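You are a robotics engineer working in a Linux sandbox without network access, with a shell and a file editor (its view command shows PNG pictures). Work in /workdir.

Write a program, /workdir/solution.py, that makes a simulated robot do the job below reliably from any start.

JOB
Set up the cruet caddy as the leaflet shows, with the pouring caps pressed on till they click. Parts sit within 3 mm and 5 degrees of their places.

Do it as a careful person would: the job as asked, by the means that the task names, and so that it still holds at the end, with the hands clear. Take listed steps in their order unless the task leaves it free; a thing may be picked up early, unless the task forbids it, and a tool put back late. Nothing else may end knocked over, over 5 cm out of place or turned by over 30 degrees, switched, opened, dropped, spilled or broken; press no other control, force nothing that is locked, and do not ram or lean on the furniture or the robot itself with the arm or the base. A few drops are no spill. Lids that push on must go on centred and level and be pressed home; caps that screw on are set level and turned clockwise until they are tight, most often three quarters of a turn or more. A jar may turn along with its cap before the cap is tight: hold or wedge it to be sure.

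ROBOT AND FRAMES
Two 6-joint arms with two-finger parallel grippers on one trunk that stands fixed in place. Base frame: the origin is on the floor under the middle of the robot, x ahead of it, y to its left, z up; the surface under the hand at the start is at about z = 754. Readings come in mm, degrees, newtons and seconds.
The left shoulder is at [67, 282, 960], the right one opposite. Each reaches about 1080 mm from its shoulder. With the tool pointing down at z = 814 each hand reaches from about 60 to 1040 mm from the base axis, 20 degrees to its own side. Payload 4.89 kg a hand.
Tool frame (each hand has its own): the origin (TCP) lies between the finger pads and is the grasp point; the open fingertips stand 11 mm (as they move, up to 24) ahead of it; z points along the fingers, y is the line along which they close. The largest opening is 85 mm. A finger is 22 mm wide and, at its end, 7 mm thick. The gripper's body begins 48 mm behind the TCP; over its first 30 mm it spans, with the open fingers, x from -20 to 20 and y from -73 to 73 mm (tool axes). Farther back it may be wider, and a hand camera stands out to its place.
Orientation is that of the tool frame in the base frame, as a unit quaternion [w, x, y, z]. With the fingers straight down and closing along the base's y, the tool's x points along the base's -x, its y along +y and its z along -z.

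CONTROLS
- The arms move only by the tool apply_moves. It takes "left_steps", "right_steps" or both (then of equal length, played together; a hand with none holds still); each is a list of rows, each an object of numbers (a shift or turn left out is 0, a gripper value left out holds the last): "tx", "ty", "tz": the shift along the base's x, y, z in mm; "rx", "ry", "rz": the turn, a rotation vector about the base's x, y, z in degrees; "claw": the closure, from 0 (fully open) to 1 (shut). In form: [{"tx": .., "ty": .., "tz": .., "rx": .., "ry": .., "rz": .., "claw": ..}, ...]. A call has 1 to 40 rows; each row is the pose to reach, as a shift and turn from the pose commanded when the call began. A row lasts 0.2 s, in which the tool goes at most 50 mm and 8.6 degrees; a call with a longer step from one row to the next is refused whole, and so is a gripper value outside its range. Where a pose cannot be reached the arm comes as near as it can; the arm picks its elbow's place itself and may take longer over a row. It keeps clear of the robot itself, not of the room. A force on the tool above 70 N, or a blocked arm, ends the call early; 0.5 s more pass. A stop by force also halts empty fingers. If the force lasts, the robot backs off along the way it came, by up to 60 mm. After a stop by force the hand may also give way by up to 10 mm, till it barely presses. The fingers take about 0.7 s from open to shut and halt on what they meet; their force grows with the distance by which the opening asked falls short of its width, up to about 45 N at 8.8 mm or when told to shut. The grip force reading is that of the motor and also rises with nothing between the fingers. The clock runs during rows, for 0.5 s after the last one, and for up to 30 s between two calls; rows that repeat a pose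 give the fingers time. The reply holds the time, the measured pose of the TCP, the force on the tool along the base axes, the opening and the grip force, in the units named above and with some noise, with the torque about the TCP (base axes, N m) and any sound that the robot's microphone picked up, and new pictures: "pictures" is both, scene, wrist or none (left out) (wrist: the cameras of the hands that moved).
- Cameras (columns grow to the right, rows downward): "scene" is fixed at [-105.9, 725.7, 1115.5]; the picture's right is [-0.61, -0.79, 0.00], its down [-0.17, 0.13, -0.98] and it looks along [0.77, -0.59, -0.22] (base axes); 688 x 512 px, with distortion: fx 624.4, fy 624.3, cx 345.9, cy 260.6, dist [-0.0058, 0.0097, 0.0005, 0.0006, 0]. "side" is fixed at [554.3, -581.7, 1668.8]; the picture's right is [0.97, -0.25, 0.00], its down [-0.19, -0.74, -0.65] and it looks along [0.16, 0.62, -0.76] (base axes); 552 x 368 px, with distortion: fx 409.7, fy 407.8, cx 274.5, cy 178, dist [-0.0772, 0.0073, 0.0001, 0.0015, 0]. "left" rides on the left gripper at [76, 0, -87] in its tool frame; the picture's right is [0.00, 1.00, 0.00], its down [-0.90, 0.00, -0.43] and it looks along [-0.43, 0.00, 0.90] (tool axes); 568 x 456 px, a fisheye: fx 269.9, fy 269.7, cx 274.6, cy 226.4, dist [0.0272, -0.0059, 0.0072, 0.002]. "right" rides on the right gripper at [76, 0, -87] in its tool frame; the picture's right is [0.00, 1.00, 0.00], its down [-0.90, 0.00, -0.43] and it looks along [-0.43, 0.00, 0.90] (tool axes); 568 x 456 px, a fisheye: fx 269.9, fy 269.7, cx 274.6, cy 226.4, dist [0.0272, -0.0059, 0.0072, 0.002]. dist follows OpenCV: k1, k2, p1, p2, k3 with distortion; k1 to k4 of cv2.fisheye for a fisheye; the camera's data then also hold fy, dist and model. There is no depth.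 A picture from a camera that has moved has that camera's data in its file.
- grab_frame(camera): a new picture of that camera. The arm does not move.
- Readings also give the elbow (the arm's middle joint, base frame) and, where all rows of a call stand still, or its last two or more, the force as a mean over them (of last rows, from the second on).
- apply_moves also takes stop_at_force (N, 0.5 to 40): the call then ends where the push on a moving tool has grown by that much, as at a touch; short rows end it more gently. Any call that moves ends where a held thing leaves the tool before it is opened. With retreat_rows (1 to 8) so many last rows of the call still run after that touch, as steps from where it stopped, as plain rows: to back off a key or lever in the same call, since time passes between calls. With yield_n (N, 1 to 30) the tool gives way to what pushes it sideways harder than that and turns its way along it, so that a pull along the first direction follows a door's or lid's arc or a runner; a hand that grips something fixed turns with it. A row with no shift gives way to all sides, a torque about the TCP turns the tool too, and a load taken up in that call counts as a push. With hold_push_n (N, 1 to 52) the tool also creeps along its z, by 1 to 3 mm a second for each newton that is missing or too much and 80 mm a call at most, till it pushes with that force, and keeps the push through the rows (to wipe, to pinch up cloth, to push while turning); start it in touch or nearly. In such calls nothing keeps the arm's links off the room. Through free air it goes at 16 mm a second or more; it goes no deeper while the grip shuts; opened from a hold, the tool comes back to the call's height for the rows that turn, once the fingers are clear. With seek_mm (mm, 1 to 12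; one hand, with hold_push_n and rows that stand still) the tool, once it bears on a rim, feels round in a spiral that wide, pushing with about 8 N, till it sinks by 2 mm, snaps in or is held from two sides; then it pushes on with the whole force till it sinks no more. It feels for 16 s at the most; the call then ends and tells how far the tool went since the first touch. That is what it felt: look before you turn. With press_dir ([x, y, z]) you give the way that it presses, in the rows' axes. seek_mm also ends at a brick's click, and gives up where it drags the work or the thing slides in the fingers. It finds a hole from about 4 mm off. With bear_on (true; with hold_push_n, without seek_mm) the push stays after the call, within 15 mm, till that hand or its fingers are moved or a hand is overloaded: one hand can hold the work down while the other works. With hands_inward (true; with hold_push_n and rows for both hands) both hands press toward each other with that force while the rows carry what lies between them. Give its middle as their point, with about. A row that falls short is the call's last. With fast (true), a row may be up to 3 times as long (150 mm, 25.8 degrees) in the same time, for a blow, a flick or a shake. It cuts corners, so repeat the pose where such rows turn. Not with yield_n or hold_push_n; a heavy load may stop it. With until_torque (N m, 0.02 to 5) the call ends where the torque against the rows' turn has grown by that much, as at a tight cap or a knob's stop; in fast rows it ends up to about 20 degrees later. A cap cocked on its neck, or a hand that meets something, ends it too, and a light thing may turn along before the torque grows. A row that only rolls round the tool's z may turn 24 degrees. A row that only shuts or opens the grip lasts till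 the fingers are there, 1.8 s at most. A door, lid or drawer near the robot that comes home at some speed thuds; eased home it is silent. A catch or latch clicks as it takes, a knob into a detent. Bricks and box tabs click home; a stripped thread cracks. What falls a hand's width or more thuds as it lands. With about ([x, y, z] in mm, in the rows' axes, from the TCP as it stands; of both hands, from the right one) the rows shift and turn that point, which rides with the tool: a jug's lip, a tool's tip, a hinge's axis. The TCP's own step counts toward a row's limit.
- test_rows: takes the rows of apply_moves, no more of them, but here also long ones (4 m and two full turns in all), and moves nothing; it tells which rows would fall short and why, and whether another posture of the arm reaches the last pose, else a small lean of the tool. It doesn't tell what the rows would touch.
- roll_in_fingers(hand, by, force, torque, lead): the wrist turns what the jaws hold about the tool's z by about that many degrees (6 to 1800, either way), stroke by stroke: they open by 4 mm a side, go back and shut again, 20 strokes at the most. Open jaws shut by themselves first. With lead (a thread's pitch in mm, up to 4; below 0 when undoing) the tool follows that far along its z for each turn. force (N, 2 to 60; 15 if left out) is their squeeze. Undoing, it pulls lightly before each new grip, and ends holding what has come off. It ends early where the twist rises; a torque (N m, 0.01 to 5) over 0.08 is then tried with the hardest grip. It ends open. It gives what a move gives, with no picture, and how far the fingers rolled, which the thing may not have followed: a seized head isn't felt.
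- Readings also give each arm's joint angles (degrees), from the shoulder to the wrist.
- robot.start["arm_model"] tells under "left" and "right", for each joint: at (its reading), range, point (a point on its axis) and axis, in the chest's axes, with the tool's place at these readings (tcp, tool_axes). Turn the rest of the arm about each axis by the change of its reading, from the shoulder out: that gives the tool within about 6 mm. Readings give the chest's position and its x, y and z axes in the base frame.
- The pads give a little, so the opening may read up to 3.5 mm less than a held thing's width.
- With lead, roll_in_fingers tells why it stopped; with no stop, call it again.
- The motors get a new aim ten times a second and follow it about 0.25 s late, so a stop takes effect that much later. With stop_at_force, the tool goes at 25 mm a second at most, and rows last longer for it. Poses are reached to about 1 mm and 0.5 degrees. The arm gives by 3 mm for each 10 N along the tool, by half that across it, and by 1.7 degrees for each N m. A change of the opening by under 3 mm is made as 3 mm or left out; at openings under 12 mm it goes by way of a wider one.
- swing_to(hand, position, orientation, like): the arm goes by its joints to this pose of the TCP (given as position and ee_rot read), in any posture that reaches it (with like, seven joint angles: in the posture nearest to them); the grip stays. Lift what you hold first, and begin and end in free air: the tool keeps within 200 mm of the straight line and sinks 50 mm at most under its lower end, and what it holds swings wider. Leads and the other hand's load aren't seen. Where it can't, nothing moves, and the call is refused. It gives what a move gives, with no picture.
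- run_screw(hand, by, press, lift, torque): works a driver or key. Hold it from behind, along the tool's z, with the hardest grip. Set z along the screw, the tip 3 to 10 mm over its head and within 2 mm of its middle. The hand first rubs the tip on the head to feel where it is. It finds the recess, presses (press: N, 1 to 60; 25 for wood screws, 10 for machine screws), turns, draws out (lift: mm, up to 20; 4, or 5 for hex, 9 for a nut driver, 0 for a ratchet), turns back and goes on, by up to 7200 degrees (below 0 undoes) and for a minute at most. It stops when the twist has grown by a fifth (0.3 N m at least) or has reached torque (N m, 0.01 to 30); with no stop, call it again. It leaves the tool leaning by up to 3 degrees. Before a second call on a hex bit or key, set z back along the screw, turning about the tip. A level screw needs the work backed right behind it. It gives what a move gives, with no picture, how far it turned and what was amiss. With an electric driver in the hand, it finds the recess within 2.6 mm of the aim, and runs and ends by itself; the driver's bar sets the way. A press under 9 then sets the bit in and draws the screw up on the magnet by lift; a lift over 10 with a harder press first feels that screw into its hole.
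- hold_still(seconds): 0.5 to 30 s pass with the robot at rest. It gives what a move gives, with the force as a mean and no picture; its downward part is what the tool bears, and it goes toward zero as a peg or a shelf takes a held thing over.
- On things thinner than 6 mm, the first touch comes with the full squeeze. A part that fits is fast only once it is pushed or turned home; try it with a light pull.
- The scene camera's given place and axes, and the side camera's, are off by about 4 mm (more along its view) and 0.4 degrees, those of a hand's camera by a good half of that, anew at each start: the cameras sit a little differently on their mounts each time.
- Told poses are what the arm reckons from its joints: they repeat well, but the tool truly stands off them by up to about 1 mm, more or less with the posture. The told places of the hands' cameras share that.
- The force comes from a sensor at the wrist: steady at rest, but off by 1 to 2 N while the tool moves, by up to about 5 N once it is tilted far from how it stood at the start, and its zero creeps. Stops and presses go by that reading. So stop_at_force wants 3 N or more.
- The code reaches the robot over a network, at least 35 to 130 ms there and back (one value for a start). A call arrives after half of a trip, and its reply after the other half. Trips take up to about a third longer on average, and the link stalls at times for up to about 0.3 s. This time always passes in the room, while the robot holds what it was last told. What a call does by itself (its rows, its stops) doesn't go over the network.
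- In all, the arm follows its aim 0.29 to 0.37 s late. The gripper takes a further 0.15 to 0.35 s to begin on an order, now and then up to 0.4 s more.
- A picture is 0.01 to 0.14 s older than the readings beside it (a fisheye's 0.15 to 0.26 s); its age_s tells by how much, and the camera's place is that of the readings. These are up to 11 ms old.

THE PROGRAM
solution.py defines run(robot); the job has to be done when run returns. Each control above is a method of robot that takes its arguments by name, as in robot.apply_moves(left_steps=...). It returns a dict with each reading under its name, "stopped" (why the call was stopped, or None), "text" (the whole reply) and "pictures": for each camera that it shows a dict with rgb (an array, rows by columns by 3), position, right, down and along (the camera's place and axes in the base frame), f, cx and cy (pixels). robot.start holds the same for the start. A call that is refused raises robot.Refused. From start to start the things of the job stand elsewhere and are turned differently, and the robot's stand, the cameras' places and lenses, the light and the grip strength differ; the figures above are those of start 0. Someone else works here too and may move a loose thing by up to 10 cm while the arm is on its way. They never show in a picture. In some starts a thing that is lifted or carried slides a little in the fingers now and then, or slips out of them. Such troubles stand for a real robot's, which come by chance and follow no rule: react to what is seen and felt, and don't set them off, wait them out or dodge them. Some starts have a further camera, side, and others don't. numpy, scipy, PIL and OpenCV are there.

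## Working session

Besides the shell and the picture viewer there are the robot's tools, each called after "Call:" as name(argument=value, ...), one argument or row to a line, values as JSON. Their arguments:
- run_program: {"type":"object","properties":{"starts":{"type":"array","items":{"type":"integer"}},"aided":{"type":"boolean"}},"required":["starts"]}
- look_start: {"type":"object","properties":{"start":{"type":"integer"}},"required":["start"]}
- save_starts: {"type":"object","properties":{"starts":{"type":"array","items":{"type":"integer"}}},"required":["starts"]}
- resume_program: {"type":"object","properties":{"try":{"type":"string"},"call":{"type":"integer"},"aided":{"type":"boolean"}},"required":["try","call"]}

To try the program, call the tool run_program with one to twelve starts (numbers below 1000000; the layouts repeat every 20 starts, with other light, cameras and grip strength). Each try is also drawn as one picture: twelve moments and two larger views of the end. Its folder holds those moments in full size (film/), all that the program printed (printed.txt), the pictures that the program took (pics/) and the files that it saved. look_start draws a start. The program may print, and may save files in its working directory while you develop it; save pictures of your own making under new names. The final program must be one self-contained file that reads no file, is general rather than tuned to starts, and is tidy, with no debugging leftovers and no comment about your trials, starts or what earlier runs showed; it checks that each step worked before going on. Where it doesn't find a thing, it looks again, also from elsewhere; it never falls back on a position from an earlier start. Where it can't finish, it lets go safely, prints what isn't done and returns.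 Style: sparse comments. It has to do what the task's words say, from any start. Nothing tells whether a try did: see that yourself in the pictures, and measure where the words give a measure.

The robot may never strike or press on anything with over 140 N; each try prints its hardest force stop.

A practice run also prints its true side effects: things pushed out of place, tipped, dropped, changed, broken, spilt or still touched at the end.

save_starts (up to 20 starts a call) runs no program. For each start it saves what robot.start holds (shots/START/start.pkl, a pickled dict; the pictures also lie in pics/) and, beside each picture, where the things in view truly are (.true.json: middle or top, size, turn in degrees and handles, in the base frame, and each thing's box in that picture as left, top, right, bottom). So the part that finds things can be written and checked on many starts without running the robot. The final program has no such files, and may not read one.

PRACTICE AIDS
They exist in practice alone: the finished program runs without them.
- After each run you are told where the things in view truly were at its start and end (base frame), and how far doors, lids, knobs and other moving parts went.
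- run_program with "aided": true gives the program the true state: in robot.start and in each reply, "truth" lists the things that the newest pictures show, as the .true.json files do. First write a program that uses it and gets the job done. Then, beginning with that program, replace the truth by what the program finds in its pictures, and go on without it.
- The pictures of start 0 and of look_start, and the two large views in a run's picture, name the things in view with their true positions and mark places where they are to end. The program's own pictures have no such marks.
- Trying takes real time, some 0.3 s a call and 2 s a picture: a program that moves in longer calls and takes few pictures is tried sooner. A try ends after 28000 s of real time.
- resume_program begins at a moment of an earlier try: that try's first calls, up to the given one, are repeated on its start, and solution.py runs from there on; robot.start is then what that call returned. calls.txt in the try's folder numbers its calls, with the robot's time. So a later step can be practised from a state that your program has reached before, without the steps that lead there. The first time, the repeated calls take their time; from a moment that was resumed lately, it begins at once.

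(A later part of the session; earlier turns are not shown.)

```bash
cd /workdir && cat src/p1_geom.py src/p2_vision.py
```

```text
"""Sets up the cruet caddy: dividers, sign, cruets, caps, pot, wipes and lid.

Every thing has a small solid model. Colour and outline find it in the hand cameras' pictures, an
edge fit gives its pose, and the same models keep the hands clear. Lengths are in mm, angles in
degrees, poses are 4 x 4 matrices.
"""
import collections
import contextlib
import copy
import functools
import itertools
import operator

import cv2
import numpy as np
from scipy.ndimage import map_coordinates
from scipy.spatial import cKDTree
from scipy.spatial.transform import Rotation

UP = np.array([0.0, 0.0, 1.0])
first = operator.itemgetter(0)


# ---------------------------------------------------------------- frames

def frame(x=0.0, y=0.0, z=0.0, rx=0.0, ry=0.0, rz=0.0):
    pose = np.eye(4)
    pose[:3, :3] = cv2.Rodrigues(np.radians(np.array([rx, ry, rz], float)))[0]
    pose[:3, 3] = x, y, z
    return pose


def inv(pose):
    return np.linalg.inv(pose)


def apply(pose, points):
    return points @ pose[:3, :3].T + pose[:3, 3]


def turn_of(pose):
    return Rotation.from_matrix(pose[:3, :3]).as_rotvec(degrees=True)


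def yaw_of(pose):
    return np.degrees(np.arctan2(pose[1, 0] - pose[0, 1], pose[0, 0] + pose[1, 1]))


def moved(pose, shift=(0, 0, 0), turn=(0, 0, 0), about=None):
    """The pose turned about a point (its own origin by default) and shifted, in base axes."""
    about = pose[:3, 3] if about is None else about
    return frame(*(about + shift), *turn) @ frame(*-about) @ pose


def raised(pose, by):
    return frame(z=by) @ pose


def norm(vectors):
    return np.sqrt(np.sum(np.square(vectors), axis=-1))


def unit(vectors):
    return vectors / (norm(vectors)[..., None] + 1e-12)


def angle(a, b):
    return np.degrees(np.arccos(np.clip(unit(a) @ unit(b), -1, 1)))


def wrap(degrees):
    return (degrees + 180) % 360 - 180


def ramp(value, zero, one):
    return np.clip((value - zero) / (one - zero), 0, 1)


def spaced(low, high, step):
    count = max(1, round((high - low) / step))
    return low + (np.arange(count) + 0.5) * (high - low) / count


# ---------------------------------------------------------------- shapes

def box(half_x, half_y, bottom, top, x=0.0, y=0.0):
    return np.array([[x - half_x, y - half_y, bottom], [x + half_x, y + half_y, top]], float)


def carve(block, *holes):
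    """What the holes leave of a box, as a list of boxes."""
    pieces = [block]
    for hole in holes:
        kept = []
        for piece in pieces:
            if (piece[0] >= hole[1]).any() or (piece[1] <= hole[0]).any():
                kept.append(piece)
                continue
            for axis, end in itertools.product((2, 1, 0), (0, 1)):
                if piece[0, axis] < hole[end, axis] < piece[1, axis]:
                    kept.append(piece.copy())
                    kept[-1][1 - end, axis] = piece[end, axis] = hole[end, axis]
        pieces = kept
    return pieces


def box_distance(points, boxes):
    out = np.maximum(boxes[:, 0] - points[:, None], points[:, None] - boxes[:, 1])
    return (norm(np.maximum(out, 0)) + np.minimum(out.max(2), 0)).min(1)


def ray_spans(points, rays, boxes):
    """Where each ray, from 0 to 1, enters and leaves each box."""
    rays = np.where(np.abs(rays) < 1e-9, 1e-9, rays)[:, None]
    a, b = (boxes[:, 0] - points[:, None]) / rays, (boxes[:, 1] - points[:, None]) / rays
    return np.maximum(np.minimum(a, b).max(2), 0), np.minimum(np.maximum(a, b).min(2), 1)


class Shape:
    """Boxes and a turned part, given as (radius, height) pairs. The origin is under its middle."""

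    def __init__(self, boxes=(), profile=(), bores=()):
        self.boxes = np.array(boxes, float).reshape(-1, 2, 3)
        self.profile = np.array(profile, float).reshape(-1, 2)
        self.bores = bores
        self.round = not len(boxes)
        corners = list(self.boxes.reshape(-1, 3))
        corners += [(s * r, s * r, z) for r, z in profile for s in (-1, 1)]
        self.bounds = np.array([np.min(corners, 0), np.max(corners, 0)])
        self.centre = self.bounds.mean(0)
        self.size = self.bounds[1] - self.bounds[0]
        self.radius = norm(self.size) / 2

    def distance(self, points):
        """Distance from the surface, negative inside."""
        out = np.full(len(points), np.inf)
        if len(self.boxes):
            out = box_distance(points, self.boxes)
        if len(self.profile):
            radii, heights = self.profile.T
            line = np.vstack([(0, heights[0]), self.profile, (0, heights[-1])])
            spots = np.c_[norm(points[:, :2]), points[:, 2]]
            step, off = np.diff(line, axis=0), spots[:, None] - line[:-1]
            part = np.clip((off * step).sum(2) / norm(step) ** 2, 0, 1)
            gap = norm(off - part[..., None] * step).min(1)
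            out = np.minimum(out, np.where(self.in_turned(points), -gap, gap))
        return out

    def in_turned(self, points):
        radii, heights = self.profile.T
        return norm(points[..., :2]) < np.interp(points[..., 2], heights, radii, 0, 0)

    def hides(self, points, eye):
        hidden = np.zeros(len(points), bool)
        enter, leave = ray_spans(points, eye - points, self.bounds[None])
        near = np.flatnonzero(enter < leave)
        points, rays = points[near], eye - points[near]
        if len(near) and len(self.boxes):
            hidden[near] = np.less(*ray_spans(points, rays, self.boxes)).any(1)
        if len(near) and len(self.profile):
            steps = enter[near] + (leave - enter)[near] * np.linspace(0.1, 0.98, 14) ** 1.5
            hidden[near] |= self.in_turned(points[:, None] + steps[..., None] * rays[:, None]).any(1)
        return hidden

    def creases(self):
        """Rows of point, direction and outward normal along the sharp edges."""
        rows, axes, step = [], np.eye(3), np.clip(self.radius / 25, 1.5, 6)
        for piece, k, i, j in itertools.product(self.boxes, range(3), (0, 1), (0, 1)):
            u, v = axes[k - 2] * (2 * i - 1), axes[k - 1] * (2 * j - 1)
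            points = piece[i] * abs(u) + piece[j] * abs(v)
            points = points + np.outer(spaced(*piece[:, k], step), axes[k])
            sides = np.array([u + v, u - v, v - u])
            free = np.array([self.distance(points + 0.1 * side) > 0 for side in sides]).T
            rows += [(p, axes[k], unit(f @ sides)) for p, f in zip(points, free) if f.sum() % 2]
        normals = np.vstack([(0, -1), self.flank_normals(), (0, 1)])
        rings = [(*p, *unit(a + b)) for p, a, b in zip(self.profile, normals, normals[1:])
                 if a[0] * b[1] - a[1] * b[0] > 0.4]
        rings += [(r, z, 0, np.sign(z - self.centre[2])) for r, z in self.bores]
        for r, z, outward, upward in rings:
            for a in spaced(0, 2 * np.pi, step / r):
                e = np.array([np.cos(a), np.sin(a), 0])
                rows.append((r * e + z * UP, np.cross(UP, e), outward * e + upward * UP))
        return np.array(rows)

    def flank_normals(self):
        return unit(np.diff(self.profile, axis=0))[:, ::-1] * (1, -1)

    def edges(self, eye):
        """The creases and, as the eye sees it, the outline of the turned part."""
        rows = []
        for low, high, (outward, upward) in zip(self.profile, self.profile[1:], self.flank_normals()):
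            cosine = (low[0] - upward * (eye[2] - low[1]) / outward) / (norm(eye[:2]) + 1e-9)
            for side in (-1, 1) if abs(cosine) < 1 else ():
                a = np.arctan2(eye[1], eye[0]) + side * np.arccos(cosine)
                plane = np.array([[np.cos(a), np.sin(a), 0], UP])
                along = unit(high - low)
                rows += [np.array([low + s * along, along, (outward, upward)]) @ plane
                         for s in spaced(0, norm(high - low), 1.5)]
        return np.concatenate([self.creases, np.reshape(rows, (-1, 3, 3))]).transpose(1, 0, 2)

    def skin(self):
        """Points all over the surface."""
        points, step = [], np.clip(self.radius / 8, 4, 10)

        def span(low, high):
            return np.linspace(low, high, 2 + int(norm(np.atleast_1d(high - low)) / step))

        for piece in self.boxes:
            points += list(itertools.product(*(span(*ends) for ends in piece.T)))
        if len(self.profile):
            line = np.vstack([(1, self.profile[0, 1]), self.profile, (1, self.profile[-1, 1])])
            for r, z in np.vstack([span(a, b)[1:] for a, b in zip(line, line[1:])]):
                turns = np.linspace(0, 2 * np.pi, 4 * int(2 + 1.5 * r / step), endpoint=False)
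                points += [(r * np.cos(a), r * np.sin(a), z) for a in turns]
        points = np.array(points)
        return points[self.distance(points) > -0.01]


def fingertip(opening):
    """How far ahead of the TCP the fingers end."""
    return np.sqrt(57.15 ** 2 - (opening / 2 - 6.2) ** 2) - 33.1


@functools.lru_cache(None)
def hand_shape(opening, margin=0.0):
    """The gripper in the tool frame; with a margin, only what its own camera can see of it."""
    half, tip = opening / 2, fingertip(opening)
    boxes = [box(30, 42, -100, -61)]
    for s in (-1, 1):
        boxes += [box(11, 3.7, tip - 38, tip, y=s * (half + 3.7)),
                  box(7, 3.3, tip - 48, tip - 4, y=s * (half + 10.7)),
                  box(19.5, 7, tip - 62, tip - 46, y=s * (half + 7)),
                  box(19.5, 10, -78, tip - 58, y=s * (half * 0.7 + 8)),
                  box(14, 9, -78, tip - 46, y=s * (half + 23)),
                  box(14, 16, -100, tip - 72, y=s * (half * 0.4 + 41))]
    if margin:
        return Shape([piece + [[-margin], [margin]] for piece in boxes])
    return Shape(boxes + [box(34, 16, -125, -82, x=71), box(10, 22, -123, -83, x=-46)],
                 [(40, -195), (40, -100)])


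RIM, FLOOR = 46, 8
CADDY = Shape(carve(box(89, 84.5, 0, RIM), box(79, 65, FLOOR, 99, y=-9.5), box(51, 4.5, FLOOR, 99, y=70),
                    box(83, 3.5, FLOOR, 99, y=-9.5), box(3.5, 69, FLOOR, 99, x=-14, y=-9.5)))
LONG_DIVIDER = Shape(carve(box(82.5, 3, 0, 52), box(3.5, 9, 26, 99, x=-14)))
SHORT_DIVIDER = Shape(carve(box(68.5, 3, 0, 52), box(3.5, 9, -9, 26)))
SIGN = Shape([box(50, 4, 0, 140)])
CRUET = Shape(profile=[(24.3, 0.6), (24.4, 67.3), (12.5, 88), (12.3, 99.8)], bores=[(7.9, 100)])
CAP = Shape(profile=[(16.6, 0), (16.6, 16.7), (5.2, 19), (3, 25.3)], bores=[(13, 0)])
POT = Shape(carve(box(38.5, 25.6, 0.3, 59.9), box(35.4, 22.4, 3.6, 99)))
LID = Shape([box(38.7, 25.7, 7.5, 11), box(34.5, 21.5, 0, 7.5)], [(7.2, 11), (9.2, 16), (10, 24), (9.4, 27.9)])
CARTON = Shape([box(40, 25, 0, 75)])
LEAFLET = Shape([box(210, 1, 0, 297, y=1)])
LEAFLET_LEAN = frame(rx=-27)
EASEL = Shape([box(205, 90, 0, 6, y=103), box(205, 55, 0, 90, y=110), box(205, 22, 0, 180, y=122)])
REST_FLOOR = 8
# Pairs of a lighter and a darker spot that tell top from bottom: a cap's hollow, the print on the others.
MARKS = {
    CAP: [apply(frame(rz=yaw), np.array([(15, 0, -0.3), (10, 0, -0.3)])) for yaw in range(0, 360, 20)],
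    CARTON: [[(x, y, 6), (x, y, 69)] for x in range(-30, 31, 6) for y in (-25.3, 25.3)],
    SIGN: [[(x, y, 140 - z), (x, y, z)] for x in range(-24, 25, 6) for y in (-4.3, 4.3) for z in range(90, 130, 6)],
}


def rest_shape(plate):
    """The base and the rails that hold a plate, in the plate's frame."""
    rails = [box(50, 3, 0, 14, y=s * (plate.size[1] / 2 + 3.6)) for s in (-1, 1)]
    return Shape(rails + [box(60 if plate is SIGN else 95, 30, -REST_FLOOR, -0.5)])


class Thing:
    def __init__(self, name, shape, colour=None, pose=None):
        self.name, self.shape, self.colour, self.pose = name, shape, colour, pose

    def at(self, pose):
        return Thing(self.name, self.shape, self.colour, pose)

    @property
    def centre(self):
        return apply(self.pose, self.shape.centre)

    @property
    def skin(self):
        return apply(self.pose, self.shape.skin)

    def hides(self, points, eye):
        back = inv(self.pose)
        return self.shape.hides(apply(back, points), apply(back, eye))


def clearance(points, things, enough=25.0):
    """The least distance from the points to the things, up to what is enough."""
    low, high = points.min(0), points.max(0)
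    for thing in things:
        centre, bounds = thing.centre, thing.shape.bounds
        if norm(np.clip(centre, low, high) - centre) < thing.shape.radius + enough:
            local, reach = apply(inv(thing.pose), points), max(enough, 0)
            local = local[((local > bounds[0] - reach) & (local < bounds[1] + reach)).all(1)]
            if len(local):
                enough = min(enough, thing.shape.distance(local).min())
    return enough


# ---------------------------------------------------------------- seeing

class Camera:
    """A hand camera. `fix` and `zoom` correct the place and the focal length that it is said to have."""

    def __init__(self):
        self.fix, self.zoom, self.mounts = np.eye(4), 1.0, []

    @property
    def mount(self):
        mean = np.mean(self.mounts, axis=0)
        return frame(*mean[:3, 3], *turn_of(mean))


class View:
    """One picture of a hand camera."""

    def __init__(self, camera, picture, tool, opening, load=()):
        self.camera, self.lens, self.opening, self.load = camera, picture, opening, load
        axes = np.c_[picture["right"], picture["down"], picture["along"]]
        self.told = frame(*picture["position"], *turn_of(axes))
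        camera.mounts.append(inv(tool) @ self.told)
        self.image = cv2.GaussianBlur(np.asarray(picture["rgb"], np.float32), (0, 0), 0.7)
        middle = cv2.blur(self.image[60:260, 100:460], (1, 3))
        self.grain = max(0.8, np.median(norm(np.diff(middle, axis=1))))

    @property
    def pose(self):
        return self.told @ self.camera.fix

    @property
    def eye(self):
        return self.pose[:3, 3]

    @property
    def tool(self):
        return self.told @ inv(self.camera.mount)

    def project(self, points):
        local, lens = apply(inv(self.pose), points), self.lens
        off = norm(local[..., :2]) + 1e-9
        bearing = np.minimum(np.arctan2(off, local[..., 2]), 1.5)
        scale = bearing * np.polyval([*lens["dist"][::-1], 1], bearing ** 2) * self.camera.zoom / off
        return local[..., :2] * scale[..., None] * (lens["f"], lens["fy"]) + (lens["cx"], lens["cy"])

    def shows(self, points, things, hand_margin=2.5):
        pixels, eye = self.project(points), self.eye
        seen = ((pixels > 6) & (pixels < np.subtract(self.image.shape[1::-1], 7))).all(1)
        seen &= norm(pixels - (self.lens["cx"], self.lens["cy"])) < 1.04 * self.lens["f"]
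        hand = Thing("hand", hand_shape(round(self.opening), hand_margin), pose=self.tool)
        for thing in {thing.name: thing for thing in (hand, *self.load, *things)}.values():
            seen[seen] = ~thing.hides(points[seen], eye)
        return seen

    def tones(self):
        """Redness, blueness and lightness of each pixel, and those of the table."""
< truncated lines 363-425 >
...ng.shape.edges(apply(inv(thing.pose), view.eye))
    seen = view.shows(apply(thing.pose, points + 0.4 * outward), [thing, *others])
    return points[seen], directions[seen]


def match_edges(pose, edges, view, reach):
    return view.match(apply(pose, edges[0]), edges[1] @ pose[:3, :3].T, reach)


def motion_rows(found, pivot):
    """Pixels that each match moves per mm and degree of a motion in the pivot's axes."""
    turning = np.radians(np.cross(found.points - pivot[:3, 3], found.gains))
    return np.c_[found.gains @ pivot[:3, :3], turning @ pivot[:3, :3]]


def robust_step(rows, offsets, weights, scale, slack, so_far):
    """Least squares that ignores outliers, with a prior of the given slack about zero."""
    prior, step = np.asarray(slack, float) ** -2, np.zeros(len(slack))
    for width in (4, 2, 1.4, 1, 1, 1):
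        weighted = rows.T * weights / (1 + ((offsets - rows @ step) / (scale * width)) ** 2)
        step = np.linalg.solve(weighted @ rows + np.diag(prior), weighted @ offsets - prior * so_far)
    return step


ON_TABLE = (20, 20, 0.3, 0.02, 0.02, 20)
FREE = (5, 5, 5, 8, 8, 8)
DICE = np.random.default_rng(0)
COARSE, FINE = (7, 5, 3, 2, 2), (3, 2, 1.5)


def fit(thing, views, others=(), slack=ON_TABLE, reaches=COARSE, pivot=None):
    """The thing moved so that its edges lie on those in the pictures."""
    pivot = frame(*thing.centre) if pivot is None else pivot
    motion, now = np.zeros(6), thing
    for k, reach in enumerate(reaches):
        if k % 3 == 0:
            shown = [(visible_edges(now, view, others), view) for view in views]
        found = [match_edges(now.pose, edges, view, reach) for edges, view in shown if len(edges[0])]
        if not found:
            break
        found = Matches(*map(np.concatenate, zip(*found)))
        motion += robust_step(motion_rows(found, pivot), found.offsets, found.contrast * found.length,
                              reach / 4, slack, motion)
        now = thing.at(pivot @ frame(*motion) @ inv(pivot) @ thing.pose)
    if thing.shape.round:
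        return now.at(now.pose @ frame(rz=-yaw_of(inv(thing.pose) @ now.pose)))
    return now


def evidence(thing, view, others):
    """How much of the thing's edges the view should show, the share that it does, and that of its colour."""
    edges = visible_edges(thing, view, others)
    skin = thing.skin[::1 + len(thing.shape.skin) // 400]
    skin = skin[view.shows(skin + unit(view.eye - skin), [thing, *others])]
    if len(edges[0]) < 8 or len(skin) < 4:
        return 0.0, 0.0, 0.0
    found = match_edges(thing.pose, edges, view, 2.5)
    hits = ramp(found.contrast, 0, 0.5) * ramp(np.abs(found.offsets), 2.2, 0.7)
    inner = skin + 2 * unit(thing.centre - skin)
    return (found.length.sum(), np.average(hits, weights=found.length + 1e-9),
            view.has_colour(thing.colour, view.project(inner)).mean())


def likeness(thing, views, others=()):
    """From 0 to 1, how well the pictures bear out the thing at its pose."""
    amount, edges, colour = np.array([evidence(thing, view, others) for view in views]).T
    return (amount * edges * ramp(colour, 0.1, 0.6)).sum() / (amount.sum() + 3)


def as_sighted(thing, view, others):
    """The thing's shape with its edges just where this view shows them, so that small changes stand out."""
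    points, directions, outward = thing.shape.edges(apply(inv(thing.pose), view.eye))
    found = match_edges(thing.pose, (points, directions), view, 2.5)
    clear = view.shows(apply(thing.pose, points + 0.4 * outward), [thing, *others]) & (found.contrast > 0.3)
    shifts = (found.gains * (found.offsets / norm(found.gains) ** 2)[:, None]) @ thing.pose[:3, :3]
    shape = copy.copy(thing.shape)
    shape.edges = lambda eye: np.array([points + shifts, directions, outward - shifts / 0.4])[:, clear]
    return shape


def outline(shape, stance):
    """Height, points and directions of the edges that stand out most from above in a stance."""
    eye = np.array([0.0, 0.01, 1e5])
    local_eye = apply(inv(stance), eye)
    points, directions, outward = shape.edges(local_eye)
    seen = ~shape.hides(points + 0.4 * outward, local_eye)
    points, directions = apply(stance, points[seen]), directions[seen] @ stance[:3, :3].T
    level = np.abs(directions[:, 2]) < 0.3
    points, directions = points[level], directions[level]
    together = np.abs(points[:, 2] - points[:, 2:]) < 1.5
    counts = together.sum(1)
    rank = -points[:, 2] if shape is LEAFLET else points[:, 2] + 1000 * (counts > 0.85 * counts.max())
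    chosen = together[np.argmax(rank)]
    return points[chosen, 2].mean(), points[chosen, :2], directions[chosen, :2]


def plan_view(views, colour, xs, ys, z, others):
    """The pictures laid over each other on a level plane: the colour's share and the edges' direction."""
    grid = np.dstack([*np.meshgrid(xs, ys), np.full((len(ys), len(xs)), z)])
    total, count = np.zeros(grid.shape, np.float32), np.zeros(grid.shape[:2], np.float32)
    for view in views:
        coarse = grid[2::4, 2::4]
        seen = view.shows(coarse.reshape(-1, 3), others, 4.0).reshape(coarse.shape[:2])
        weight = cv2.resize(np.float32(seen * (300 / norm(coarse - view.eye)) ** 2), count.shape[::-1])
        pixels = view.project(grid)
        flat = sample(view.image, pixels)
        gx, gy = (cv2.Sobel(flat, -1, *order) / 8 for order in ((1, 0), (0, 1)))
        xx, yy, xy = (gx * gx).sum(2), (gy * gy).sum(2), (gx * gy).sum(2)
        power = xx + yy + (3 * view.grain) ** 2
        layers = np.dstack([view.has_colour(colour, pixels), (yy - xx) / power, -2 * xy / power])
        total += weight[..., None] * layers
        count += weight
    return total / (count[..., None] + 0.03)


def proposals(thing, stance, views, area, others, count=6, cell=2.5):
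    """Poses at which the thing's colour and its outline in that stance show in the plan view."""
    z, points, directions = outline(thing.shape, stance)
    half = int(norm(points).max() / cell) + 6
    xs, ys = (np.arange(low - half * cell, high + half * cell, cell) for low, high in area)
    plan = plan_view(views, thing.colour, xs, ys, z, others)
    colour, edges = np.ascontiguousarray(plan[..., 0]), cv2.GaussianBlur(plan[..., 1:], (0, 0), 0.8)
    if thing.shape is LEAFLET:
        yaws = np.arange(-135, -45, 1.5)
    elif thing.shape.round:
        yaws = [0] if abs(stance[2, 2]) > 0.99 else np.arange(0, 360, 10)
    else:
        yaws = np.arange(0, 180, 3 if half > 28 else 5)
    scores = []
    for yaw in yaws:
        spin = frame(rz=yaw)[:2, :2]
        cells, (dx, dy) = np.int32(np.round(points @ spin.T / cell)) + half, spin @ directions.T
        lines = np.zeros((2 * half + 1, 2 * half + 1, 2), np.float32)
        np.add.at(lines, (cells[:, 1], cells[:, 0]), np.c_[dx * dx - dy * dy, 2 * dx * dy] / len(dx))
        if thing.shape is LEAFLET:
            cells = cells + np.int32(np.round(3 * spin[:, 1]))
        face = cv2.fillConvexPoly(np.zeros(lines.shape[:2], np.float32), cv2.convexHull(cells), 1)
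        scores.append(cv2.matchTemplate(colour, face / face.sum(), cv2.TM_CCORR)
                      * (0.1 + cv2.matchTemplate(edges, lines, cv2.TM_CCORR)))
    best, best_yaw = np.max(scores, 0), np.argmax(scores, 0)
    floor = max(0.02, 0.35 * best.max())
    for _ in range(count):
        row, col = np.unravel_index(np.argmax(best), best.shape)
        if best[row, col] < floor:
            return
        yield frame(xs[col + half], ys[row + half], rz=yaws[best_yaw[row, col]]) @ stance
        cv2.circle(best, (int(col), int(row)), max(6, half // 2), 0, -1)


def look_alikes(thing):
    """The poses that give the thing much the same outline."""
    yaws = {CADDY: (0, 90, 180, 270), LONG_DIVIDER: (0, 180)}.get(thing.shape, (0,))
    shifts = (-8, 0, 8) if thing.shape is CADDY else (0,)
    return [thing.at(thing.pose @ frame(rz=yaw) @ frame(y=shift)) for yaw in yaws for shift in shifts]


def search(thing, stance, views, area, others, slack=ON_TABLE):
    """The best likeness of the thing in that stance within the area, and the thing at that pose."""
    best = 0.0, None
    for pose in proposals(thing, stance, views, area, others):
        near = sorted(views, key=lambda view: norm(view.eye - pose[:3, 3]))[:6]
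        for guess in look_alikes(thing.at(pose)):
            guess = fit(guess, near, others, slack, (18, 12) + COARSE if thing.shape is LEAFLET else COARSE)
            score = likeness(guess, near, others)
            if score > best[0] and clearance(0.4 * guess.skin + 0.6 * guess.centre, others, 0) > -1:
                best = score, guess
    return best


def overlap(thing, view, others):
    """From 0 to 1, how well the thing's silhouette and the patch of its colour cover each other."""
    steps = np.linspace(-1.5, 1.5, 48) * thing.shape.radius
    ray = unit(thing.centre - view.eye)
    side = unit(np.cross(ray, view.pose[:3, 0]))
    screen = (thing.centre + steps[:, None, None] * side + steps[:, None] * np.cross(ray, side)).reshape(-1, 3)
    inside = thing.hides(2 * screen - view.eye, view.eye)
    seen, colour = view.shows(screen, others), view.has_colour(thing.colour, view.project(screen))
    return (np.minimum(inside, colour)[seen].sum() + 5) / (np.maximum(inside, colour)[seen].sum() + 10)


def marks_shown(thing, views, others):
    """From -1 to 1, whether the thing is lighter and darker where it should be."""
    contrasts = [0.0]
    for view in views if thing.shape in MARKS else ():
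        pairs = apply(thing.pose, np.array(MARKS[thing.shape]))
        seen = view.shows(pairs.reshape(-1, 3), [thing, *others]).reshape(-1, 2).all(1)
        contrasts += list(sample(view.tones[0], view.project(pairs))[seen, :, 2] @ (1, -1))
    return np.tanh(np.mean(contrasts) / 0.15)


def colour_cloud(colour, views, xs, ys, zs, others):
    """For each cell of a grid, how well all views show the colour there, and not as that of a known thing."""
    cloud = np.array([plan_view(views, colour, xs, ys, z, others)[..., 0] for z in zs]).T ** 2
    cells = np.nonzero(cloud > 0.1)
    points = np.c_[xs[cells[0]], ys[cells[1]], zs[cells[2]]]
    for view, other in itertools.product(views, others):
        if other.colour in (colour, "wood"):
            cloud[cells] *= 1 - other.hides(2 * points - view.eye, view.eye) / (len(views) + 1)
    return cloud + 1e-3


def fallen_proposals(thing, views, area, table, others, count=40, cell=4.0, crowd=2000):
    """Poses of any kind that lie within the cloud of the thing's colour, found by random hill climbing."""
    axes = [np.arange(low - 60, high + 60, cell) for low, high in area] + [np.arange(table, table + 150, cell)]
    cloud, corner = colour_cloud(thing.colour, views, *axes, others), [axis[0] for axis in axes]
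    odds = np.float64(cloud).ravel() ** 3
    points = 0.95 * DICE.choice(thing.shape.skin - thing.shape.centre, 120)
    centres = corner + cell * np.c_[np.unravel_index(DICE.choice(odds.size, crowd, p=odds / odds.sum()), cloud.shape)]
    turns, scores = Rotation.from_quat(DICE.normal(size=(crowd, 4))).as_matrix(), np.zeros(crowd)
    for step in np.geomspace(8, 0.7, 150):
        new_centres = centres + DICE.normal(0, step, (crowd, 3))
        new_turns = Rotation.from_rotvec(DICE.normal(0, step / 25, (crowd, 3))).as_matrix() @ turns
        spots = (new_turns @ points.T + (new_centres - corner)[..., None]) / cell
        new_scores = map_coordinates(cloud, spots.transpose(1, 0, 2), order=1).mean(1)
        better = new_scores > scores
        centres[better], turns[better], scores[better] = new_centres[better], new_turns[better], new_scores[better]
    spreads = (turns * thing.shape.size @ turns.transpose(0, 2, 1)).reshape(-1, 9)
    for _ in range(count):
        best = np.argmax(scores)
        yield frame(*centres[best], *turn_of(turns[best])) @ frame(*-thing.shape.centre)
        scores[np.hypot(norm(centres - centres[best]), norm(spreads - spreads[best]) / 2) < thing.shape.radius / 5] -= 1


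def search_fallen(thing, views, area, table, others, hints):
    """Like search, for a thing that may lie any way up and on top of others."""
    def rated(pose):
        near = sorted(views, key=lambda view: norm(view.eye - pose[:3, 3]))[:5]
        guess = fit(thing.at(pose), near, others, FREE)
        score, cover = likeness(guess, near, others), np.mean([overlap(guess, view, others) for view in near])
        sunk = min(clearance(guess.skin, others, 0), guess.skin[:, 2].min() - table)
        rank = score + 0.5 * cover + 0.2 * marks_shown(guess, near, others) - 0.3 * ramp(sunk, -3, -15)
        return rank, score - 0.2 * ramp(cover, 0.5, 0.3), guess

    best = max(map(rated, [*hints, *fallen_proposals(thing, views, area, table, others)]), key=first)
    for turn in np.tile(Rotation.create_group("O").as_rotvec(degrees=True), (4, 1)):
        pose, middle = best[2].pose, best[2].skin.mean(0)
        poses = [moved(moved(pose, turn=pose[:3, :3] @ by, about=middle), *DICE.normal(0, 3, (2, 3)), middle)
                 for by in (turn, 0 * turn)]
        best = max(best, *map(rated, poses), key=first)
    return best[1:]


PAD_EDGES = np.array([row for s in (-1, 1) for row in (
    [((x, s * 42.6, 10), (1, 0, 0)) for x in range(-8, 9, 2)]
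    + [((-10.5, s * 42.6, z), (0, 0, 1)) for z in range(-20, 8, 3)]
    + [((9.5, s * y, 10), (0, 1, 0)) for y in (44.5, 45.5, 46.5, 47.5)])], float).transpose(1, 0, 2)


def calibrate(camera, views, things=()):
    """Corrects the camera by its own open fingers and by things seen from several sides."""
    slack = [3] * 3 + [0.4] * 3 + [0.2] + [9, 9, 9, 0.05, 0.05, 9] * len(things)
    total = np.zeros(len(slack))
    views = [view for view in views if view.camera is camera]
    for reach in (8, 6, 4, 3, 2, 2, 1.5):
        blocks = []
        for view, k in itertools.product(views, range(-1, len(things))):
            if k < 0:
                found = match_edges(view.tool, PAD_EDGES, view, reach * (2 if reach > 4 else 1))
            else:
                edges = visible_edges(things[k], view, things[:k] + things[k + 1:])
                if not len(edges[0]):
                    continue
                found = match_edges(things[k].pose, edges, view, reach)
            rows = np.zeros((len(found.points), len(slack)))
            rows[:, :6], rows[:, 6] = -motion_rows(found, view.pose), found.outward / 100
            if k >= 0:
                rows[:, 7 + 6 * k:13 + 6 * k] = motion_rows(found, frame(*things[k].centre))
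            blocks.append((rows, found.offsets, found.contrast * found.length))
        step = robust_step(*map(np.concatenate, zip(*blocks)), reach / 4, slack, total)
        total += step
        camera.fix, camera.zoom = camera.fix @ frame(*step[:6]), camera.zoom + step[6] / 100
        things = [thing.at(moved(thing.pose, motion[:3], motion[3:], thing.centre))
                  for thing, motion in zip(things, step[7:].reshape(-1, 6))]
    return things
```

```bash
cd /workdir && sed -n 55,125p src/p2_vision.py; cat src/p3_arm.py src/debug.py
```

```text
        return seen

    def tones(self):
        """Redness, blueness and lightness of each pixel, and those of the table."""
        r, g, b = np.log(cv2.GaussianBlur(self.image, (0, 0), 0.7) + 8).transpose(2, 0, 1)
        tones = np.dstack([r - g, b - g, (r + g + b) / 3])
        some = tones[70:250:3, 50:500:3].reshape(-1, 3)
        bluish = some[:, 1] - some[:, 0]
        return tones, np.median(some[bluish >= min(0.1, np.percentile(bluish, 90))], axis=0)

    def has_colour(self, colour, pixels):
        tones, (table_red, table_blue, table_light) = self.tones
        red, blue, light = np.moveaxis(sample(tones, pixels), -1, 0)
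        light = light - table_light
        if colour == "wood":
            return ramp(red - blue, 0.08, 0.2) * ramp(red, 0.55, 0.42) * ramp(red, -0.16, -0.08)
        if colour == "orange":
            return ramp(red, 0.25, 0.38) * ramp(red, 1.0, 0.85) * ramp(blue, -0.1, -0.25)
        if colour == "red":
            return ramp(red, 0.4, 0.6) * ramp(red + 0.3 * blue, 0.42, 0.6)
        if colour == "blue":
            return ramp(blue - table_blue, 0.1, 0.22)
        if colour == "green":
            return ramp(table_blue - blue, 0.03, 0.08) * ramp(-red - blue, 0.06, 0.14) * ramp(red, 0.04, -0.02)
        grey = ramp(np.hypot(red, blue), 0.36, 0.24)
        if colour == "white":
            return grey * ramp(light + 2 * (red - blue - table_red + table_blue), 0.15, 0.4) * ramp(light, -0.3, 0)
        return ramp(light, -0.25, -0.5) * np.maximum(grey, ramp(light, -0.5, -0.8)) * ramp(red, 0.35, 0.2)

    def edge_offsets(self, pixels, normals, reach):
        """How far along each normal the likeliest edge lies, and its contrast over the grain."""
        steps = np.arange(-reach - 1, reach + 1.01, 0.5)
        line = pixels[:, None] + steps[:, None] * normals[:, None]
        aside = (normals[:, ::-1] * (1, -1))[:, None]
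        strip = sum(sample(self.image, line + k * aside, cv2.INTER_CUBIC) for k in (-1, 0, 1)) / 3
        slope, steps = norm(strip[:, 2:] - strip[:, :-2]) / self.grain, steps[2:-2]
        before, here, after = slope[:, :-2], slope[:, 1:-1], slope[:, 2:]
        peaks = here * ((here >= before) & (here >= after))
        best = np.argmax(peaks / (peaks + 8) * np.exp(-0.5 * (steps / reach) ** 2), axis=1)
        at = np.arange(len(best)), best
        bend = before[at] - 2 * here[at] + after[at] - 1e-6
        return steps[best] + 0.25 * np.clip((before[at] - after[at]) / bend, -1, 1), peaks[at]

    def match(self, points, directions, reach):
        """For edge points: pixels per mm of their motion, offset in pixels, weight, pixels per zoom."""
        pixels = self.project(points)
        along = (self.project(points + 0.1 * directions) - pixels) / 0.1
        normals = unit(along[:, ::-1] * (1, -1))
        offsets, contrast = self.edge_offsets(pixels, normals, reach)
        shifts = self.project(points[:, None] + 0.1 * np.eye(3)) - pixels[:, None]
        gains = (shifts * normals[:, None]).sum(2) / 0.1
        outward = ((pixels - (self.lens["cx"], self.lens["cy"])) * normals).sum(1)
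        return Matches(points, gains, offsets, ramp(contrast, 1.8, 5), np.minimum(norm(along), 1), outward)


Matches = collections.namedtuple("Matches", "points gains offsets contrast length outward")


def sample(image, pixels, how=cv2.INTER_LINEAR):
    grid = np.asarray(pixels, np.float32).reshape(-1, pixels.shape[-2], 2)
    out = cv2.remap(image, grid, None, how, borderMode=cv2.BORDER_REPLICATE)
    return out.reshape(pixels.shape[:-1] + image.shape[2:])


def visible_edges(thing, view, others):
    """Points and directions of the edges that the view shows, in the thing's frame."""
    points, directions, outward = thing.shape.edges(apply(inv(thing.pose), view.eye))
    seen = view.shows(apply(thing.pose, points + 0.4 * outward), [thing, *others])
    return points[seen], directions[seen]



# ---------------------------------------------------------------- arms

DOWN = frame(ry=180)
OPEN = 85.0
FULL_SPAN = 803.0
BALL = unit(np.array([step for step in itertools.product((-1, 0, 1), repeat=3) if any(step)], float))


class Trouble(Exception):
    """A step did not go as it should."""


def between(a, b, part, spin=None):
    """A pose on the way from a to b, turning about the vertical by spin."""
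    change = b @ inv(a)
    spin = yaw_of(change) if spin is None else spin
    lean = turn_of(frame(rz=-spin) @ change)
    pose = frame(rz=spin * part) @ frame(0, 0, 0, *(lean * part)) @ a
    pose[:3, 3] = a[:3, 3] + (b[:3, 3] - a[:3, 3]) * part
    return pose


def wide(grasp):
    return min(OPEN, grasp.width + 16)


def loose(grasp):
    return min(OPEN, max(13, grasp.width + 8))


class Arm:
    def __init__(self, robot, name):
        self.robot, self.name, self.side = robot, name, 1 if name == "left" else -1
        self.reply = robot.start
        self.shoulder = np.add(robot.start["chest position"], robot.start["arm_model"][name]["point"][0])
        self.camera = Camera()
        self.held = None  # a Thing with its pose in the tool frame
        self.sighted = None  # its shape as the hand's camera saw it when it was taken
        self.source = None  # the pose from which it was taken
        self.grasp = None
        self.clicked = False

    @property
    def pose(self):
        w, x, y, z = self.reply[f"{self.name}_ee_rot"]
        return frame(*self.reply[f"{self.name}_position"], *Rotation.from_quat([x, y, z, w]).as_rotvec(degrees=True))

    @property
    def opening(self):
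        return self.reply[f"{self.name}_grip_width"]

    @property
    def force(self):
        return np.array(self.reply.get(f"{self.name}_mean force") or self.reply[f"{self.name}_contact_force"])

    @property
    def holds(self):
        width = self.grasp.width
        return self.reply[f"{self.name}_gripper_force"] > 1 and -min(4, width / 2) < self.opening - width < 3

    @property
    def hand(self):
        return Thing("other hand", hand_shape(round(self.opening), 2.5), pose=self.pose)

    def check_load(self):
        if not self.holds:
            raise Trouble(f"the {self.held.name} has slipped out")

    def load(self, tool):
        return [self.held.at(tool @ self.held.pose)] if self.held else []

    def posture(self, tool):
        """The span from shoulder to wrist, the bearing of the arm and the roll of the last joint."""
        wrist = tool[:3, 3] - 242 * tool[:3, 2] - self.shoulder
        bearing = np.arctan2(wrist[1], wrist[0]) + self.side * np.arcsin(min(1, 134 / norm(wrist[:2])))
        ahead = np.array([np.cos(bearing), np.sin(bearing), 0])
        link = np.cross(tool[:3, 2], np.cross(UP, ahead))
        joint = wrist - 100 * unit(link)
        span = np.hypot(joint @ ahead, joint[2]) if norm(link) > 0.4 else np.inf
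        return span, np.degrees(bearing), np.degrees(np.arctan2(-link @ tool[:3, 1], -link @ tool[:3, 0]))

    def reaches(self, tool):
        span, _, roll = self.posture(tool)
        return 210 < span <= FULL_SPAN and abs(roll) < 166

    def within_reach(self, tool):
        inward = unit((self.shoulder - tool[:3, 3]) * (1, 1, 0))
        for _ in range(150):
            if self.posture(tool)[0] <= FULL_SPAN:
                break
            tool = moved(tool, 3 * inward)
        return tool

    def body(self, tool, opening):
        """Points on the hand and the wrist."""
        bearing = np.radians(self.posture(tool)[1])
        aside = np.array([-np.sin(bearing), np.cos(bearing), 0])
        wrist = tool[:3, 3] - 242 * tool[:3, 2]
        joint = wrist - 100 * unit(np.cross(tool[:3, 2], aside))
        balls = np.array([wrist, joint, joint + 67 * self.side * aside, joint + 134 * self.side * aside])
        return np.vstack([apply(tool, hand_shape(round(opening)).skin), *(balls[:, None] + 65 * BALL)])

    def line(self, start, end, step=44.0, turn=7.6):
        """Poses from start to end, easing in and out, turning the way that the last joint allows."""
        (_, bearing, roll), (_, new_bearing, new_roll) = self.posture(start), self.posture(end)
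        spin = yaw_of(end @ inv(start))
        spin += 360 * round((new_roll - roll + new_bearing - bearing - spin) / 360)
        sweep = np.hypot(spin, norm(turn_of(frame(rz=-spin) @ end @ inv(start))))
        count = int(max(norm(end[:3, 3] - start[:3, 3]) / step, sweep / turn)) + 3
        speeds = np.minimum(np.minimum(np.arange(count) + 1, count - np.arange(count)), 3)
        return [between(start, end, part, spin) for part in np.cumsum(speeds) / speeds.sum()]

    def drive(self, poses, opening=None, **options):
        """Runs through the poses; tells whether it got to the end."""
        base = self.pose
        for done in range(0, len(poses), 40):
            rows = []
            for pose in poses[done:done + 40]:
                values = np.r_[pose[:3, 3] - base[:3, 3], turn_of(pose @ inv(base))]
                rows.append(dict(zip(("tx", "ty", "tz", "rx", "ry", "rz"), values.tolist())))
                if opening is not None:
                    rows[-1]["claw"] = float(np.clip(1 - opening / OPEN, 0, 1))
            try:
                self.reply = self.robot.apply_moves(**{f"{self.name}_steps": rows}, **options)
            except self.robot.Refused as refusal:
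                raise Trouble(f"a move was refused: {refusal}") from None
            self.clicked |= any(sound in str(self.reply.get("heard")) for sound in ("snap", "click"))
            if self.reply["stopped"]:
                return False
            base = pose
        return True

    def follow(self, poses, opening=None):
        if not self.drive(poses, opening) or norm(self.pose[:3, 3] - poses[-1][:3, 3]) > 12:
            raise Trouble(f"the {self.name} arm fell short: {self.reply['stopped']}")

    def go(self, end, step=30.0):
        self.follow(self.line(self.pose, end, step))

    def lift(self, by, step=12.0):
        self.go(self.within_reach(raised(self.pose, by)), step)

    def feel(self, direction, legs, force=6):
        """Moves by legs of (distance, mm a row) until something pushes back; tells whether it did."""
        ways = [0.0]
        for way, step in legs:
            if way > ways[-1]:
                ways += list(np.linspace(ways[-1], way, 2 + int((way - ways[-1]) / step))[1:])
        return not self.drive([moved(self.pose, way * direction) for way in ways[1:]], stop_at_force=force)

    def grip(self, opening):
        self.drive([self.pose] * 4, opening)

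    def pinch(self, grasp):
        """Shuts on the grasp no harder than it allows; tells whether the jaws hold something that wide."""
        self.grasp = grasp
        for extra in (0, 0.8, 1.8, 2.8):
            self.grip(grasp.width - grasp.squeeze - extra)
            if self.reply[f"{self.name}_gripper_force"] > 2.5:
                break
            self.grip(wide(grasp))
        return self.holds

    def release(self):
        self.held = None
        self.grip(loose(self.grasp))
        self.go(self.within_reach(self.pose @ frame(z=-self.grasp.headroom)), 12)

    def look(self):
        self.drive([self.pose], pictures="wrist")
        return View(self.camera, self.reply["pictures"][self.name], self.pose, self.opening, self.load(self.pose))


import pickle, traceback, time as _time
_LINES = []
_REC = []
def _fmt(a):
    if isinstance(a, np.ndarray) and a.shape == (4, 4):
        return '<' + ' '.join('%.2f' % v for v in a[:3, 3]) + ' | ' + ' '.join('%.2f' % v for v in turn_of(a)) + '>'
    if isinstance(a, (np.ndarray, tuple, list)):
        return '(' + ' '.join(_fmt(v) for v in a) + ')'
    if isinstance(a, (float, np.floating)):
        return '%.2f' % a
    return str(a)
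def LOG(*a):
    _LINES.append('[%d] ' % len(_REC) + ' '.join(_fmt(v) for v in a))
class _Spy:
    def __init__(s, r):
        s._r = r; s.start = r.start; s.Refused = r.Refused
    def __getattr__(s, n):
        def f(**k):
            r = getattr(s._r, n)(**k)
            c = dict(r)
            if c.get('pictures'):
                c['pictures'] = {h: dict(p, rgb=cv2.imencode('.png', np.asarray(p['rgb']))[1]) for h, p in r['pictures'].items()}
            _REC.append((n, k, c))
            x = {a: b for a, b in r.items() if b and a not in ('pictures', 'text', 'truth', 'time') and not a.startswith(('left', 'right', 'chest', 'stopped '))}
            if 'stopped' in x: x['stopped'] = x['stopped'][:75]
            if x: LOG('  *', x)
            return r
        return f
_run = run
def run(robot):
    t0 = _time.process_time()
    try:
        _run(_Spy(robot))
    except Exception:
        LOG(traceback.format_exc()); print(traceback.format_exc()[-600:])
    LOG('cpu', _time.process_time() - t0)
    open('log.txt', 'w').write('\n'.join(_LINES) + '\n')
    pickle.dump((robot.start, _REC), open('rec.pkl', 'wb'))
```

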